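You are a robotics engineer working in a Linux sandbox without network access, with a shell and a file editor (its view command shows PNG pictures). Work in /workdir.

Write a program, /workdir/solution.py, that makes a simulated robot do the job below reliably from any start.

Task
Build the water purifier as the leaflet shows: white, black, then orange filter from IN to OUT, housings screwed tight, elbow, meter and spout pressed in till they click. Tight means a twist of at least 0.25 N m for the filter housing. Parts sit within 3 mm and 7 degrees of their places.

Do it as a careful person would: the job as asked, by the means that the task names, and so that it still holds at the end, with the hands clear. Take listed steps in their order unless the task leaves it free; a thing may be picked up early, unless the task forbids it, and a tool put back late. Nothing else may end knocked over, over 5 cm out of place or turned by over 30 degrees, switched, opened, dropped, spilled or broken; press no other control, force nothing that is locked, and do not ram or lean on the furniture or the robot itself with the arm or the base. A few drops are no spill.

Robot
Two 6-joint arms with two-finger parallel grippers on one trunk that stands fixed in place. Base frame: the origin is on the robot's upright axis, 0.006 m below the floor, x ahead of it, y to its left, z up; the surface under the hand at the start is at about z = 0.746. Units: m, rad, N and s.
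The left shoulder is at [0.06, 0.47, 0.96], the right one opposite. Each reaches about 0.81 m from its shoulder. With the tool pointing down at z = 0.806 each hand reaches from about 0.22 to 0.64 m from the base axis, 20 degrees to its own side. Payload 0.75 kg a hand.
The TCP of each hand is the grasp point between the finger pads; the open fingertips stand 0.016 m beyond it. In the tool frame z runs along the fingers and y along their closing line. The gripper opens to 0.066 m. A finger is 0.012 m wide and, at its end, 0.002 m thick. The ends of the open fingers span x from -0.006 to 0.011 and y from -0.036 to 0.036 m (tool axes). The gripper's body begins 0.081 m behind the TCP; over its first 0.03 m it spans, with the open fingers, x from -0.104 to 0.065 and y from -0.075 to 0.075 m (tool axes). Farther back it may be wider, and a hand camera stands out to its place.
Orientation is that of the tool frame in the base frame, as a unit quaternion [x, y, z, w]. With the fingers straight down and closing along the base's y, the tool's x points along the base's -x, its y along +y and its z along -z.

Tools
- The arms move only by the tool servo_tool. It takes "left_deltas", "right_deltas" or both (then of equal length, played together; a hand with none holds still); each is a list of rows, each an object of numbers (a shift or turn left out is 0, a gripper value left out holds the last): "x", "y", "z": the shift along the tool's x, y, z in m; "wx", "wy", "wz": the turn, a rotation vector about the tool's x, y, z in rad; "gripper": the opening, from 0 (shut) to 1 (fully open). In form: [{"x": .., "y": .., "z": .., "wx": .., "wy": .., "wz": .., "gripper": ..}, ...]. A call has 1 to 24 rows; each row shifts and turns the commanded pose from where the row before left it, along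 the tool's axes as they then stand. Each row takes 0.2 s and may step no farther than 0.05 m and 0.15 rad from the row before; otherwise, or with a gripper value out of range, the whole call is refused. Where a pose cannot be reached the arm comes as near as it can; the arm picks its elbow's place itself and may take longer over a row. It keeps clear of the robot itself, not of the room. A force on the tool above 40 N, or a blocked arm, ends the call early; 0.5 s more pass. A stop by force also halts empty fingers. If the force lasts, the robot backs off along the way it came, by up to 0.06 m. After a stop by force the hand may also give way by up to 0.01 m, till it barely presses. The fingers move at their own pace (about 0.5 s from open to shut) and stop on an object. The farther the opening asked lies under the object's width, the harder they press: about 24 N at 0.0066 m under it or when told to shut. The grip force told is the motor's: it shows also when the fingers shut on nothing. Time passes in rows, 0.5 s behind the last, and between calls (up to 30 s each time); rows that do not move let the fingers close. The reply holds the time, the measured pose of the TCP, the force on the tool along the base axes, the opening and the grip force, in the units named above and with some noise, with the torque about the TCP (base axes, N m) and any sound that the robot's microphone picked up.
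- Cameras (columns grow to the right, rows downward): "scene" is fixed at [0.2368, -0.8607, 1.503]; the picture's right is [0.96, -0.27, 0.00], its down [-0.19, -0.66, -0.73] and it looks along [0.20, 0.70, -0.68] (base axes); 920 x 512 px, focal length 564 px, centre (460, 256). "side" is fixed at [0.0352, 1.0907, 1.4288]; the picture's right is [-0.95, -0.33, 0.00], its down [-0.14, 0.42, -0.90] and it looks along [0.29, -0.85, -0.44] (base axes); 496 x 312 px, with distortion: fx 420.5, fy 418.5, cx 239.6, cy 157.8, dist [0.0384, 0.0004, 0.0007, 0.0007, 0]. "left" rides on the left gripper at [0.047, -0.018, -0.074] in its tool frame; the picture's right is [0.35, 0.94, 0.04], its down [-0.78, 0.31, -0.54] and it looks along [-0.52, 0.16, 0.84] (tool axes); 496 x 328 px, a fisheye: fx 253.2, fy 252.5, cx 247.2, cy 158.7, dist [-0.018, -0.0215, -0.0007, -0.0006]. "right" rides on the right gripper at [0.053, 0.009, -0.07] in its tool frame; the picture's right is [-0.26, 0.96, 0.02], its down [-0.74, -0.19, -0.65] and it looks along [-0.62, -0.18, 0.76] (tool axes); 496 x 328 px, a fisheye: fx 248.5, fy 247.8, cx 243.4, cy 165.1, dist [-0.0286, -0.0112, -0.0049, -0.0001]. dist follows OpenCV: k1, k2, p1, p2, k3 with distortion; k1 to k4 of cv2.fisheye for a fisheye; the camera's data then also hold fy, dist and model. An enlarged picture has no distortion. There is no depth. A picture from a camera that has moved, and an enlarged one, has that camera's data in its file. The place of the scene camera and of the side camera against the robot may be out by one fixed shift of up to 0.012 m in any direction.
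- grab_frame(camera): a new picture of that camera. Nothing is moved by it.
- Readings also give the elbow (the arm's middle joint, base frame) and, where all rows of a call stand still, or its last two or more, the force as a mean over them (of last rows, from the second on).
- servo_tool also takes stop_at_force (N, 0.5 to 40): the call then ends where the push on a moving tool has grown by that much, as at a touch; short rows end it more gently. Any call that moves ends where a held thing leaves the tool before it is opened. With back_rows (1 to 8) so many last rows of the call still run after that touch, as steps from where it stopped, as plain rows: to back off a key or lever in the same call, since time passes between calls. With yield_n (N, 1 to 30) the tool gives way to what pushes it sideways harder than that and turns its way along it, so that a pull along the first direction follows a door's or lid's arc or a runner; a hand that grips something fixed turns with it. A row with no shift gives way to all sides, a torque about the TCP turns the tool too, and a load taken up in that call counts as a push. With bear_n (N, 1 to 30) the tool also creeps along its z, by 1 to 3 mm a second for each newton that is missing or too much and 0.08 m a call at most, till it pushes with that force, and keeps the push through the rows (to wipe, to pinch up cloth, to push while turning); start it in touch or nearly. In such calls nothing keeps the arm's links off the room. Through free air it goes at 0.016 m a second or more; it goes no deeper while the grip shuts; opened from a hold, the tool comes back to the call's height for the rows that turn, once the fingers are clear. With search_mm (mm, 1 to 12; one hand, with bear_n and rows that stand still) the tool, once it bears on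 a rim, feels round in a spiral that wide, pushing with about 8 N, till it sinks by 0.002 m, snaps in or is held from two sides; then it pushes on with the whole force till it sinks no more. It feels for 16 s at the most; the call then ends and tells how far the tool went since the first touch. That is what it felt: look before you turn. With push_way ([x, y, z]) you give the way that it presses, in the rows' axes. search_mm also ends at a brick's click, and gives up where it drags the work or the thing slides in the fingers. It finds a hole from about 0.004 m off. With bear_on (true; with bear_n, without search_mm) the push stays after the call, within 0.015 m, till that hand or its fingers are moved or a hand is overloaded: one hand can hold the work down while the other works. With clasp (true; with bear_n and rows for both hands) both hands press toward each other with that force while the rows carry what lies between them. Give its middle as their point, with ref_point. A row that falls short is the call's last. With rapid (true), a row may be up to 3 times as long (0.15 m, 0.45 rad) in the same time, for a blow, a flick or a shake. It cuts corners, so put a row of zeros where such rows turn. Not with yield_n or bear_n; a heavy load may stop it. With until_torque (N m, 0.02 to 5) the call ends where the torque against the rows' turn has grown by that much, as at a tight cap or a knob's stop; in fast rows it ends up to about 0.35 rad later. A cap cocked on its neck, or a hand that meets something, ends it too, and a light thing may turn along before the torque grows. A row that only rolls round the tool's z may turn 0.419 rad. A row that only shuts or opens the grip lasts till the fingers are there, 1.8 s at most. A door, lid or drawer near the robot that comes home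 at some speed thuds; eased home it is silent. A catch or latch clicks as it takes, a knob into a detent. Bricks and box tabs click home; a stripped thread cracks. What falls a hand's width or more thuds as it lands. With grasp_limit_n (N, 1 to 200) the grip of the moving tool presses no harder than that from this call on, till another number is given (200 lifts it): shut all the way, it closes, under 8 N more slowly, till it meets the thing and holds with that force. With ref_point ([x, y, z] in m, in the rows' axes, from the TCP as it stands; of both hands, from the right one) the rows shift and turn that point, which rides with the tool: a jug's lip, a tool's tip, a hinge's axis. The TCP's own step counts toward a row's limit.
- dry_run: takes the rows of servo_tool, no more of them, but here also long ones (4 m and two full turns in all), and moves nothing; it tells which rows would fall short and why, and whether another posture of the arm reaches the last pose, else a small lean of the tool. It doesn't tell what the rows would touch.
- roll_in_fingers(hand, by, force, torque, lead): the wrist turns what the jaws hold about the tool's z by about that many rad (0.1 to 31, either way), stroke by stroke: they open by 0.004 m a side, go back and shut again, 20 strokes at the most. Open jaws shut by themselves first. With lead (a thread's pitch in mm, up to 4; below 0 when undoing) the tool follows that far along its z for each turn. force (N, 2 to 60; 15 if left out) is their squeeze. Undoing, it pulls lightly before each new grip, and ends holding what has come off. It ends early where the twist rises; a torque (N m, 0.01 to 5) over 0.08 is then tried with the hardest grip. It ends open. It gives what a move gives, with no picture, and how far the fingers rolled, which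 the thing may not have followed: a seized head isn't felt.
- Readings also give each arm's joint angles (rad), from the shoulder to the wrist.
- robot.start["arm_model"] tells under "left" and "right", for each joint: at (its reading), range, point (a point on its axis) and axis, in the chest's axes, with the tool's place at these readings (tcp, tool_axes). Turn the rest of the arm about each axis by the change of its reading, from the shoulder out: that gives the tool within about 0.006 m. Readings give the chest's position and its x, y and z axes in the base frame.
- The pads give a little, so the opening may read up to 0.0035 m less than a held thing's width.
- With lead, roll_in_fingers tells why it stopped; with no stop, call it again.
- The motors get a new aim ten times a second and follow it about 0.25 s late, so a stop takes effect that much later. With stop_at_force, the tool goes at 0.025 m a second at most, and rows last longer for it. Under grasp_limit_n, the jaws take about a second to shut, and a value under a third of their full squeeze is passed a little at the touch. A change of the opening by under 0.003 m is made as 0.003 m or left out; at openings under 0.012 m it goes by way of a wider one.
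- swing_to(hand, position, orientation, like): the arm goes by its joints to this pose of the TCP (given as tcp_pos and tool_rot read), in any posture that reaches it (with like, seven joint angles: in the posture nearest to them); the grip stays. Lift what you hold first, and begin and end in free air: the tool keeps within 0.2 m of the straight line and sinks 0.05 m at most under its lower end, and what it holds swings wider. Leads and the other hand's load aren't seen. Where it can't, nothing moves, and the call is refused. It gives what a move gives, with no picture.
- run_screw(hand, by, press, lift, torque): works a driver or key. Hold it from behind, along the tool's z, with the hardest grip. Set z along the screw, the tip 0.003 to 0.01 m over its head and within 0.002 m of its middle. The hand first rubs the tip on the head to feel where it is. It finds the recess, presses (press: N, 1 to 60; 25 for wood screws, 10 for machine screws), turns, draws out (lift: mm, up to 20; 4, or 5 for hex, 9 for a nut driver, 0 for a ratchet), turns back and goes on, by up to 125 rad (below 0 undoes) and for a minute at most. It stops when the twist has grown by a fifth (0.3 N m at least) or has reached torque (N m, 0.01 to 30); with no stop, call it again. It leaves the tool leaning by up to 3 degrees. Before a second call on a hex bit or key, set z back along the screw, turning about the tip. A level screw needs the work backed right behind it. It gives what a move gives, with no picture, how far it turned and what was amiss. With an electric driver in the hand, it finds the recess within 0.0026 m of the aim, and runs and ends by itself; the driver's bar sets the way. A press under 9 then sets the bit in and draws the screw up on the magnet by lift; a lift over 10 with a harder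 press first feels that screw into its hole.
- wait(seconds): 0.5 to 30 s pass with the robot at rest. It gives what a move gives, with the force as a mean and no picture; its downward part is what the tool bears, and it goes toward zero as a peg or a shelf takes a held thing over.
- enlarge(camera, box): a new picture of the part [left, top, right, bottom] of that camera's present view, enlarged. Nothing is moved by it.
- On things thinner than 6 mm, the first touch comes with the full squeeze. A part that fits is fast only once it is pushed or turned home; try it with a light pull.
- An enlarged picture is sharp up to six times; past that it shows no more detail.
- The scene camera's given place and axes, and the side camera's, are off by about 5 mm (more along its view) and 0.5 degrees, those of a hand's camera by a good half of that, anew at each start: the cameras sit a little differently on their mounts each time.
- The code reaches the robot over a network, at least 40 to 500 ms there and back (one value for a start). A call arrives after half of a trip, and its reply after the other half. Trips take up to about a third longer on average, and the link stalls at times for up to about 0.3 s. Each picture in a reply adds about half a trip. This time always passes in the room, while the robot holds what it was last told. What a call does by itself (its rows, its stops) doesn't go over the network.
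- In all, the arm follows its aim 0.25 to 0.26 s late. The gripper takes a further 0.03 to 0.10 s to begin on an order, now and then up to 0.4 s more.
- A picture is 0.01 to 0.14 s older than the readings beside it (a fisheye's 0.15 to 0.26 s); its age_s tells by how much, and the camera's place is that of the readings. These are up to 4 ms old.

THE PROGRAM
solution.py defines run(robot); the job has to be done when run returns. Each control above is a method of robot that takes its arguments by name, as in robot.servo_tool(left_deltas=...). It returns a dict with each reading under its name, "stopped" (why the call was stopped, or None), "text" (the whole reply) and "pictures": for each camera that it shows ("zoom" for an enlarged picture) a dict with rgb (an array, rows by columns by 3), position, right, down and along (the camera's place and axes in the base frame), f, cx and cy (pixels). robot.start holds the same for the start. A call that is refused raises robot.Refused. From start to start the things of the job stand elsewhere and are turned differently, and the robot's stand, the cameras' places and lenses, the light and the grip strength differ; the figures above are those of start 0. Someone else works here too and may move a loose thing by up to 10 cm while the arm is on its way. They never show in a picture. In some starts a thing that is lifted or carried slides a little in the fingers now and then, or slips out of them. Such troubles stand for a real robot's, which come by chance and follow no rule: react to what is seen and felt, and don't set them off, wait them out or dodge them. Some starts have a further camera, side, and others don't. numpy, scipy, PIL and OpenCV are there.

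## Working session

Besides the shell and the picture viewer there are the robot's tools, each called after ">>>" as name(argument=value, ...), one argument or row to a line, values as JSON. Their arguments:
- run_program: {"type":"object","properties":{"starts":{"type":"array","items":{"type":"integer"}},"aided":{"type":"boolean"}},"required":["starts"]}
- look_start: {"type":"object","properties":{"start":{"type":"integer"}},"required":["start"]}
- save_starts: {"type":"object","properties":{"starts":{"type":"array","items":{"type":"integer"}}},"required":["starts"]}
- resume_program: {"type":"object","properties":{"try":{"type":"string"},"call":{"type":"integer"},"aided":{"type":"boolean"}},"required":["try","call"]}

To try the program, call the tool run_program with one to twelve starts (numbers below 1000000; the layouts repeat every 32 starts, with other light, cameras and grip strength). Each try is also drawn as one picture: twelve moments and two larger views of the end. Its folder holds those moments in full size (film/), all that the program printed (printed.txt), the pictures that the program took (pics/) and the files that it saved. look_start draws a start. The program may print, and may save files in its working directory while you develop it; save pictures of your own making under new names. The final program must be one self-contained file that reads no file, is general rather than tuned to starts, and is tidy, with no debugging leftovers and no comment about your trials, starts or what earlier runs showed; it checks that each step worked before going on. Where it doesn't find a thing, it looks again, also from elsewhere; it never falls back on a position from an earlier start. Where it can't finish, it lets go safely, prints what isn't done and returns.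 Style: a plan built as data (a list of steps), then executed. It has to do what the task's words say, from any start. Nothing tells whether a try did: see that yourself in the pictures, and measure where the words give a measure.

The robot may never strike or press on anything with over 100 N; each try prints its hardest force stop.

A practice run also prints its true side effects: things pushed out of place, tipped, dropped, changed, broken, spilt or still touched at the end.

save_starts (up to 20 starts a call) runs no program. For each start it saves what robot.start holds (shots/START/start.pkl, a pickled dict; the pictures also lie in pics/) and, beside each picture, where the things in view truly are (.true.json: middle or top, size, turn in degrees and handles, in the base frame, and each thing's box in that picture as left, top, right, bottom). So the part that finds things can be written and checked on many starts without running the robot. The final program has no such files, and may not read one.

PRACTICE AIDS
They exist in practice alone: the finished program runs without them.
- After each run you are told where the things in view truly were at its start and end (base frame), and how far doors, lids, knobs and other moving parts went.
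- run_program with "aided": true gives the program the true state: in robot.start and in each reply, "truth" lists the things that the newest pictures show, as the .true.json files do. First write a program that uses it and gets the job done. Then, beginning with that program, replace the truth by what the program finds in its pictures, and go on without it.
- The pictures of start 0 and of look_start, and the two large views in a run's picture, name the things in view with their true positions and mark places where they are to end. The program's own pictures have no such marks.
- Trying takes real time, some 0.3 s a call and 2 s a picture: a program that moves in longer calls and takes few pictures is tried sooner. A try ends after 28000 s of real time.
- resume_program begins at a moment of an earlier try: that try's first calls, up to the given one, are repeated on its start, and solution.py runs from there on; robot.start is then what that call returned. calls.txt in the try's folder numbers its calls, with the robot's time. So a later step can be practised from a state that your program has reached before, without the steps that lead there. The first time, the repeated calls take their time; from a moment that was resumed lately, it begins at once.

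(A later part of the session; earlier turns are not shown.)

```bash
cd /workdir && ls && wc -l src/*.py tools/* exp/*
```

```text
exp
pics
runs
shots
solution.py
src
start0
tools
v
   126 src/a_geometry.py
   168 src/b_shape.py
   216 src/c_models.py
   238 src/d_view.py
   198 src/e_world.py
    67 src/exp_base.py
   154 src/f_arm.py
   321 src/g_cell.py
    97 src/h_plan.py
   152 src/h_reach.py
    79 src/i_work.py
     6 src/j_run.py
    13 tools/armfit.py
    94 tools/ba.py
     5 tools/build.sh
    85 tools/dev.py
     4 tools/ed.py
    13 tools/fits.py
    21 tools/lib.py
    25 tools/models0.py
    75 tools/models1.py
     7 tools/mont.py
    17 tools/off.py
   126 tools/replay.py
    11 exp/survey.py
  2318 total
```

```bash
cd /workdir && cat src/a_geometry.py src/b_shape.py src/c_models.py
```

```text
"""Builds the water purifier as its leaflet shows.

Known shapes are fitted to the edges in the pictures. One Kalman filter holds where the parts, the cameras and the
hands truly are, so that each grasp and each insertion is steered by what the hand's own camera sees.
"""
import functools
import heapq
import itertools
from collections import namedtuple

import cv2
import numpy as np
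from scipy.spatial import ConvexHull
from scipy.spatial.transform import Rotation

cv2.setNumThreads(1)

MM = 1e-3
DEG = np.pi / 180
X, Y, Z = np.eye(3)
HANDS = ("left", "right")


class Trouble(Exception):
    """A step did not work; it may be tried again."""


# ---------------------------------------------------------------------------------------------------- geometry

def unit(v):
    v = np.asarray(v, float)
    return v / (np.linalg.norm(v, axis=-1, keepdims=True) + 1e-12)


def norm(v):
    return float(np.linalg.norm(v))


def wrap(angle):
    return (angle + np.pi) % (2 * np.pi) - np.pi


def cross(a, b):
    return a[..., [1, 2, 0]] * b[..., [2, 0, 1]] - a[..., [2, 0, 1]] * b[..., [1, 2, 0]]


def skew(v):
    return np.array([[0, -v[2], v[1]], [v[2], 0, -v[0]], [-v[1], v[0], 0]])


def turn(vector):
    """Rotation matrix of a rotation vector."""
    return cv2.Rodrigues(np.asarray(vector, float))[0]


def turn_vector(matrix):
    return Rotation.from_matrix(matrix).as_rotvec()


def turn_onto(a, b):
    """The smallest rotation that takes direction a to direction b."""
    axis = cross(a, b)
    if norm(axis) < 1e-9:
        return np.eye(3) if a @ b > 0 else turn(np.pi * across(a)[0])
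    return turn(unit(axis) * np.arctan2(norm(axis), a @ b))


def across(axis):
    """Two unit vectors square to the axis and to each other."""
    u = unit(cross(Y if abs(axis[1]) < 0.9 else X, axis))
    return u, cross(axis, u)


def ring_of(centre, radius, axis, count):
    u, v = across(axis)
    angles = np.linspace(0, 2 * np.pi, count, endpoint=False)[:, None]
    return centre + radius * (np.cos(angles) * u + np.sin(angles) * v)


def angle_between(a, b):
    return float(np.arctan2(norm(cross(a, b)), a @ b))


def pose(position=(0, 0, 0), rotation=np.eye(3)):
    matrix = np.eye(4)
    matrix[:3, :3], matrix[:3, 3] = rotation, position
    return matrix


def inverse(frame):
    return pose(-frame[:3, :3].T @ frame[:3, 3], frame[:3, :3].T)


def apply(frame, points):
    return points @ frame[:3, :3].T + frame[:3, 3]


def shifted(frame, shift):
    return pose(frame[:3, 3] + shift, frame[:3, :3])


def nudged(frame, twist, pivot=None):
    """The frame shifted by twist[:3] and turned by twist[3:] about the pivot, which is its origin by default."""
    pivot = frame[:3, 3] if pivot is None else pivot
    rotation = turn(twist[3:])
    return pose(pivot + twist[:3] + rotation @ (frame[:3, 3] - pivot), rotation @ frame[:3, :3])


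def twist_between(a, b):
    return np.r_[b[:3, 3] - a[:3, 3], turn_vector(b[:3, :3] @ a[:3, :3].T)]


def lever(offset):
    """Takes a twist about one point to the same twist about a point that lies so far from it."""
    matrix = np.eye(6)
    matrix[:3, 3:] = -skew(offset)
    return matrix


def yaw_of(direction):
    return float(np.arctan2(direction[1], direction[0]))


def ramp(value, low, high):
    return np.clip((value - low) / (high - low), 0, 1)


# ------------------------------------------------------------------------------------------------------ shapes

# log(red / green), log(blue / green), the leeway of each, and the range of log(brightness)
COLOURS = {
    "any": (0.0, 0.0, 99, 99, 0.0, 9.0),
    "white": (0.02, -0.08, 0.14, 0.16, 4.7, 9.0),
    "grey": (0.02, -0.04, 0.14, 0.15, 4.45, 5.45),
    "black": (0.06, -0.08, 0.18, 0.18, 0.0, 4.15),
    "red": (0.72, -0.18, 0.24, 0.17, 4.2, 9.0),
    "orange": (0.36, -0.85, 0.22, 0.38, 3.7, 4.9),
    "yellow": (0.17, -1.0, 0.2, 0.42, 4.45, 9.0),
    "green": (-0.56, -0.43, 0.36, 0.26, 3.7, 9.0),
    "blue": (-0.42, 0.3, 0.33, 0.24, 3.8, 9.0),
    "purple": (0.38, 0.42, 0.3, 0.35, 3.8, 9.0),
    "wood": (0.13, -0.42, 0.17, 0.25, 4.4, 9.0),
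}
COLOUR_NAMES = list(COLOURS)
COLOUR_TABLE = np.array(list(COLOURS.values()), np.float32)


class Shape:
    """The form of a thing, given in mm: its edges, its solids and spots of its colours."""

    def __init__(self, spacing=2.0):
        self.spacing = spacing
        self.edges = np.zeros((0, 9))
        self.spots = np.zeros((0, 4))
        self.rods = np.zeros((0, 7))
        self.hulls = []
        self.colour = "any"

    def _add_edges(self, points, tangents, radius, pitch):
        extras = np.tile((radius * MM, pitch * MM, COLOUR_NAMES.index(self.colour)), (len(points), 1))
        self.edges = np.vstack([self.edges, np.c_[points * MM, unit(tangents), extras]])

    def _count(self, length, least=1):
        return max(least, int(length / self.spacing + 0.4321))

    def path(self, points, radius=0.0):
        """A sharp edge through the points or, with a radius, both outlines of a tube round them."""
        points = np.asarray(points, float)
        steps = np.diff(points, axis=0)
        for side in (radius, -radius) if radius else (0.0,):
            self._add_edges(points[:-1] + steps / 2, steps, side, np.linalg.norm(steps, axis=1).mean())

    def line(self, a, b, radius=0.0):
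        self.path(np.linspace(a, b, self._count(norm(np.subtract(a, b))) + 1), radius)

    def loop(self, corners, radius=0.0):
        for a, b in zip(corners, np.roll(corners, 1, axis=0)):
            self.line(a, b, radius)

    def circle(self, centre, radius, axis=Z, thickness=0.0):
        count = self._count(2 * np.pi * radius, 20)
        points = ring_of(centre, radius, axis, count)
        for side in (thickness, -thickness) if thickness else (0.0,):
            self._add_edges(points, cross(axis, points - centre), side, 2 * np.pi * radius / count)

    def rod(self, a, b, radius):
        self.rods = np.vstack([self.rods, np.r_[a, b, radius] * MM])

    def hull(self, corners):
        corners = np.asarray(corners, float) * MM
        self.hulls.append((corners, np.unique(ConvexHull(corners).equations.round(7), axis=0)))

    def paint(self, points):
        points = np.asarray(points, float) * MM
        if self.colour != "any":
            self.spots = np.vstack([self.spots, np.c_[points, np.full(len(points), COLOUR_NAMES.index(self.colour))]])

    def drum(self, radius, low, high, at=(0, 0, 0), axis=Z, rims=(True, True), painted=True):
        """A cylinder from low to high along the axis."""
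        a, b = np.add(at, low * axis), np.add(at, high * axis)
        self.rod(a, b, radius)
        self.line(a, b, radius)
        for end, sharp in zip((a, b), rims):
            if sharp:
                self.circle(end, radius, axis)
        if painted:
            for share in (0.5,) if high - low < 30 else (0.2, 0.5, 0.8):
                self.paint(ring_of(a + share * (b - a), radius, axis, 10))

    def face(self, radius, height, depth, at=(0, 0, 0), axis=Z, painted=0.6):
        """The round face that a chamfer of this depth leaves; it is painted at that share of its radius."""
        centre = np.add(at, height * axis)
        self.rod(centre - depth * axis, centre, radius)
        self.circle(centre, radius, axis)
        if painted:
            self.paint(ring_of(centre, painted * radius, axis, 6))

    def block(self, x, y, z):
        self.hull(list(itertools.product(x, y, z)))
        outline = [(x[0], y[0]), (x[1], y[0]), (x[1], y[1]), (x[0], y[1])]
        for height in z:
            self.loop([(*corner, height) for corner in outline])

    def pipe(self, points, radius):
        self.path(points, radius)
        for a, b in zip(points[:-1:2], points[2::2]):
            self.rod(a, b, radius - 0.3)

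    def bounds(self):
        """The middle and the radius of a ball that holds the shape."""
        points = np.vstack([self.edges[:, :3], self.rods[:, :3], self.rods[:, 3:6]] + [h[0] for h in self.hulls])
        pads = np.zeros(len(points))
        pads[:len(self.edges) + 2 * len(self.rods)] = np.r_[np.abs(self.edges[:, 6]), np.tile(self.rods[:, 6], 2)]
        middle = (points.min(0) + points.max(0)) / 2
        return middle, float((np.linalg.norm(points - middle, axis=1) + pads).max())

    def skin(self):
        """Points all over the round solids."""
        return np.vstack([ring_of(centre, rod[6], unit(rod[3:6] - rod[:3]), 12 if rod[6] > 4 * MM else 4)
                          for rod in self.rods
                          for centre in np.linspace(rod[:3], rod[3:6], 2 + int(norm(rod[3:6] - rod[:3]) / 0.02))])

    def hides(self, points, eye, margin=-0.35 * MM):
        """Which points the solids hide from the eye, all in the shape's frame."""
        rays = eye - points
        hidden = np.zeros(len(points), bool)
        with np.errstate(divide="ignore", invalid="ignore"):
            if len(self.rods):
                starts, spans, radii = self.rods[:, :3], self.rods[:, 3:6] - self.rods[:, :3], self.rods[:, 6]
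                axes, lengths = unit(spans), np.linalg.norm(spans, axis=1)
                height, climb = points @ axes.T - (starts * axes).sum(1), rays @ axes.T
                a = (rays ** 2).sum(1)[:, None] - climb ** 2 + 1e-14
                b = (points * rays).sum(1)[:, None] - rays @ starts.T - height * climb
                c = ((points ** 2).sum(1)[:, None] - 2 * points @ starts.T + (starts ** 2).sum(1) - height ** 2
                     - (radii + margin) ** 2)
                root = np.sqrt(b * b - a * c)
                slack = max(margin, -0.05 * MM)
                foot, top = (-slack - height) / climb, (lengths + slack - height) / climb
                enter = np.maximum(np.maximum((-b - root) / a, np.minimum(foot, top)), 0)
                leave = np.minimum(np.minimum((-b + root) / a, np.maximum(foot, top)), 1)
                hidden |= (enter < leave).any(1)
            for _, planes in self.hulls:
                climb = rays @ planes[:, :3].T
                crossing = (margin - planes[:, 3] - points @ planes[:, :3].T) / climb
                enter = np.where(climb < 0, crossing, 0).max(1)
                leave = np.where(climb >= 0, crossing, 1).min(1)
                hidden |= np.maximum(enter, 0) < np.minimum(leave, 1)
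        return hidden

    def outline(self, eye):
        """The edge points as they appear from the eye, in the shape's frame."""
        points, tangents, radii = self.edges[:, :3], self.edges[:, 3:6], self.edges[:, 6:7]
        toward = eye - points
        toward -= tangents * (toward * tangents).sum(1, keepdims=True)
        ratio = np.minimum(np.abs(radii) / (np.linalg.norm(toward, axis=1, keepdims=True) + 1e-9), 1)
        toward = unit(toward)
        return points + np.abs(radii) * ratio * toward + radii * np.sqrt(1 - ratio ** 2) * cross(tangents, toward)

    def distance(self, points):
        """How far each point lies from the solids, at the least; below zero inside them."""
        gaps = np.full(len(points), np.inf)
        if len(self.rods):
            middles, spans = (self.rods[:, :3] + self.rods[:, 3:6]) / 2, self.rods[:, 3:6] - self.rods[:, :3]
            axes = unit(spans)
            height = points @ axes.T - (middles * axes).sum(1)
            square = (points ** 2).sum(1)[:, None] - 2 * points @ middles.T + (middles ** 2).sum(1) - height ** 2
            out = np.sqrt(np.maximum(square, 0)) - self.rods[:, 6]
            up = np.abs(height) - np.linalg.norm(spans, axis=1) / 2
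            gaps = np.where((out > 0) & (up > 0), np.hypot(out, up), np.maximum(out, up)).min(1)
        for _, planes in self.hulls:
            gaps = np.minimum(gaps, (points @ planes[:, :3].T + planes[:, 3]).max(1))
        return gaps


def manifold_shape():
    """Its frame: at the foot of the middle boss, x away from the ports, y toward IN, z up."""
    shape, edge = Shape(3.0), 6.3
    shape.colour = "white"
    corners = [(-96.2, -143.7), (36.2, -143.7), (36.2, 143.7), (-96.2, 143.7)]
    levels = (-edge, edge - 30)
    for level in levels:
        shape.loop([(*corner, level) for corner in corners], edge)
    for corner in corners:
        shape.line((*corner, levels[0]), (*corner, levels[1]), edge)
    shape.hull([np.add((*corner, level), edge * unit(way)) for corner in corners for level in levels
                for way in itertools.product((-1, 0, 1), repeat=3) if any(way)])
    shape.paint([(x, y, 0) for x in (-32, 32) for y in (-130, -45, 45, 130)])
    for (x, y, top), colour in zip(PORTS.values(), ("green", "grey", "blue")):
        shape.colour = "white"
        shape.drum(13, 0, top - 4, (x, y, 0), rims=(True, False), painted=False)
        shape.colour = colour
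        shape.drum(12, top - 4, top, (x, y, 0), painted=False)
        shape.circle((x, y, top), 8.2)
        shape.paint(ring_of((x, y, top), 10, Z, 6))
    shape.colour = "grey"
    for y in BOSSES.values():
        shape.drum(24.5, 0, 14, (0, y, 0), painted=False)
        shape.drum(7, 14, 32, (0, y, 0), rims=(False, True), painted=False)
        shape.paint(ring_of((0, y, 14), 16, Z, 4))
    for end in (1, -1):
        shape.hull(list(itertools.product((-44, -16), (140 * end, 170 * end), (-30, -24))))
    return shape


def ring_shape():
    shape = Shape(3.0)
    shape.colour = "red"
    shape.circle((0, 0, 2.5), 27.3, Z, 2.6)
    centres = ring_of((0, 0, 2.5), 27.3, Z, 16)
    for a, b in zip(centres, np.roll(centres, 1, axis=0)):
        shape.rod(a, b, 2.2)
    shape.paint(centres + 2 * Z)
    return shape


def filter_shape(colour):
    shape = Shape(2.5)
    shape.colour = colour
    shape.drum(19, 6, 89, rims=(False, False))
    shape.colour = "grey"
    for low, end in ((0, 0), (89, 95)):
        shape.drum(19.5, low, low + 6, painted=False)
        shape.circle((0, 0, end), 8.5)
        shape.paint(ring_of((0, 0, end), 14, Z, 6))
    return shape


def plug_shape():
    shape = Shape(2.0)
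    shape.colour = "yellow"
    shape.drum(7.1, 0, 8.5, rims=(True, False), painted=False)
    shape.drum(12, 8.5, 16)
    shape.rod((0, 0, 16), (0, 0, 17), 11)
    shape.paint(np.vstack([ring_of((0, 0, 17), 7, Z, 6), ring_of((0, 0, 0), 4, Z, 3)]))
    return shape


def insert_shape(side_colour, end_colour):
    shape = Shape(1.5)
    shape.colour = side_colour
    shape.drum(6.1, 1, 17)
    shape.colour = end_colour
    shape.face(5.2, 18, 1)
    shape.face(5.2, 0, 1, axis=-Z)
    return shape


def meter_shape():
    shape = Shape(2.0)
    shape.colour = "orange"
    shape.drum(6, 0, 17, rims=(True, False))
    shape.drum(9.3, 17, 27.2, rims=(True, False), painted=False)
    shape.colour = "black"
    shape.drum(19, 27.2, 40.3)
    shape.colour = "white"
    shape.face(16.5, 41.7, 1.4)
    return shape


def bend(radius, height, angle, count):
    angles = np.linspace(0, angle, count)
    return np.c_[radius * (1 - np.cos(angles)), 0 * angles, height + radius * np.sin(angles)]


def elbow_shape():
    shape = Shape(2.0)
    shape.colour = "green"
    shape.drum(6.1, 0, 16.8, rims=(True, False))
    shape.drum(9.5, 16.8, 23.8)
    shape.drum(8.5, 23.8, 32.2, rims=(False, False))
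    shape.pipe(bend(8.5, 32.2, np.pi / 2, 9), 8.5)
    shape.drum(8.5, 8.5, 20.3, (0, 0, 40.7), X, rims=(False, True))
    shape.colour = "white"
    shape.drum(7, 20.3, 24.4, (0, 0, 40.7), X, rims=(False, True))
    return shape


def spout_shape():
    shape = Shape(2.5)
    shape.drum(6, 0, 16, rims=(True, False))
    shape.drum(9.5, 16, 23)
    shape.drum(5.9, 23, 83.2, rims=(False, False))
    shape.pipe(bend(24.9, 83.2, np.pi, 25), 5.9)
    shape.drum(5.9, 68.2, 83.2, (49.8, 0, 0), rims=(True, False))
    return shape


def housing_shape():
    shape = Shape(3.5)
    shape.drum(28.5, 16, 100, rims=(False, False))
    shape.colour = "blue"
    shape.drum(29.4, 0, 16)
    shape.circle((0, 0, 0), 26.4)
    shape.drum(29.3, 100, 120)
    shape.face(26.3, 123, 3)
    return shape


def holder_shape():
    shape = Shape(3.0)
    shape.colour = "wood"
    shape.block((-22, 22), (-85, 85), (0, 5))
    for y in HOLDER_SOCKETS:
        shape.drum(13, 5, 23, (0, y, 0), painted=False)
        shape.circle((0, y, 23), 6.5)
        shape.paint(ring_of((0, y, 23), 9.5, Z, 4))
    return shape


def rack_shape():
    shape = Shape(5.0)
    shape.colour = "wood"
    shape.block((-30, 30), (-125, 125), (0, 4.5))
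    for x in (-14, 14):
        shape.block((x - 3.8, x + 3.8), (-125, 125), (4.5, RACK_HEIGHT))
        shape.paint([(x, y, RACK_HEIGHT) for y in (-90, -45, 0, 45, 90)])
    return shape


def leaflet_shape():
    """The board leans back from its foot, which lies along y."""
    shape, up = Shape(12.0), np.array([np.sin(30 * DEG), 0, np.cos(30 * DEG)])
    shape.colour = "white"
    corners = [y * Y + rise * up + 3 * Z for y, rise in ((-210, 0), (210, 0), (210, 297), (-210, 297))]
    shape.loop(corners)
    shape.hull(corners + [(150, y, 0) for y in (-170, 170)])
    shape.paint([y * Y + rise * up + 4 * Z for y, rise in itertools.product((-202, 202), (20, 100, 180, 280))])
    return shape


def fingers_shape(opening):
    """Both fingers in the tool's frame, at an opening in mm."""
    shape = Shape(1.5)
    shape.colour = "black"
    for side in (1, -1):
        corners = (FINGER + (0, opening / 2, 0)) * (1, side, 1)
        for a, b in ((0, 1), (1, 4), (2, 5)):
            shape.line(corners[a], corners[b])
        shape.hull(corners)
        shape.paint((np.array([(3, 1.2, 5), (0, 2.2, -5), (6, 2.2, -5)]) + (0, opening / 2, 0)) * (1, side, 1))
    return shape


BOSSES = {"white": 90, "black": 0, "orange": -90}
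PORTS = {"IN": (-78, 125, 38), "METER": (-78, 45, 20), "OUT": (-78, -125, 38)}
HOLDER_SOCKETS = (-60, 0, 60)
SOCKET_FLOOR = 7
RACK_HEIGHT = 13.8
MANIFOLD_HEIGHT = 30
# Corners of a finger, with y counted outward from half the opening.
FINGER = np.array([(8.45, 0, 16.3), (-1.55, 0, 16.3), (8.45, 1.4, 16.3), (-1.55, 1.4, 16.3), (-18.3, 4.7, -29.7),
                   (14.5, 15.3, -14.7), (19.6, 7, -40), (19, 26, -40), (-21, 6, -40), (-21, 14, -40)])

# A place for the fingers: the point between the pads (mm), the width there, how far that point lies from the
# fingertips, how much it is disliked, and the way that the fingers close, or None for any way across the part's axis.
Grip = namedtuple("Grip", "point width bite cost closing", defaults=(0, None))
# A kind of thing: what points down as it stands or lies, the likeliest first, and the ways in which it may be put down.
Kind = namedtuple("Kind", "shape downs relays grips round", defaults=((-Z,), (), (), False))

FILTER_GRIPS = (Grip((0, 0, 83), 38.5, 10), Grip((0, 0, 65), 38, 10, 0.4))
HOUSING_GRIPS = (Grip((0, 0, 110), 58.6, 10), Grip((0, 0, 85), 57, 10, 0.2))
INSERT_GRIPS = (Grip((0, 0, 13.5), 12, 4),)
ELBOW_GRIPS = (Grip((8, 0, 38.5), 33, 6, 0, X), Grip((0, 0, 32), 17, 6, 0, Y))
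ELBOW_DOWNS = (Y - 0.05 * Z, -Y - 0.05 * Z)
KINDS = {
    "manifold": Kind(manifold_shape()),
    "leaflet": Kind(leaflet_shape()),
    "holder": Kind(holder_shape()),
    "rack": Kind(rack_shape()),
    "ring": Kind(ring_shape(), (-Z,), (-Z,), (Grip((0, 0, 3.5), 59.5, 3),), True),
    **{f"{colour} filter": Kind(filter_shape(colour), (-Z, X), (-Z,), FILTER_GRIPS, True) for colour in BOSSES},
    "plug": Kind(plug_shape(), (-Z, Z, X - 0.55 * Z, X), (-Z,), (Grip((0, 0, 14), 24, 3),), True),
    "housing": Kind(housing_shape(), (X, -Z, Z), (-Z, X), HOUSING_GRIPS, True),
    "strainer": Kind(insert_shape("any", "grey"), (-Z, X), (-Z,), INSERT_GRIPS, True),
    "restrictor": Kind(insert_shape("purple", "purple"), (-Z, X), (-Z,), INSERT_GRIPS, True),
    "meter": Kind(meter_shape(), (-Z, Z, X - 0.48 * Z), (-Z,), (Grip((0, 0, 34), 38, 7),), True),
    "elbow": Kind(elbow_shape(), ELBOW_DOWNS, ELBOW_DOWNS, ELBOW_GRIPS),
    "spout": Kind(spout_shape(), (Y, -Y), (Y, -Y), (Grip((0, 0, 78), 11.8, 8), Grip((0, 0, 42), 11.8, 8))),
}


def resting(shape, down):
    """The pose of a shape that rests on the plane z = 0 with its middle over the origin."""
    rotation = turn_onto(unit(down), -Z)
    middle = rotation @ shape.bounds[0] * (abs(down[2]) < 1)
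    lowest = min([(corners @ rotation[2]).min() for corners, _ in shape.hulls] or [(shape.skin @ rotation[2]).min()])
    return pose((-middle[0], -middle[1], -lowest), rotation)
```

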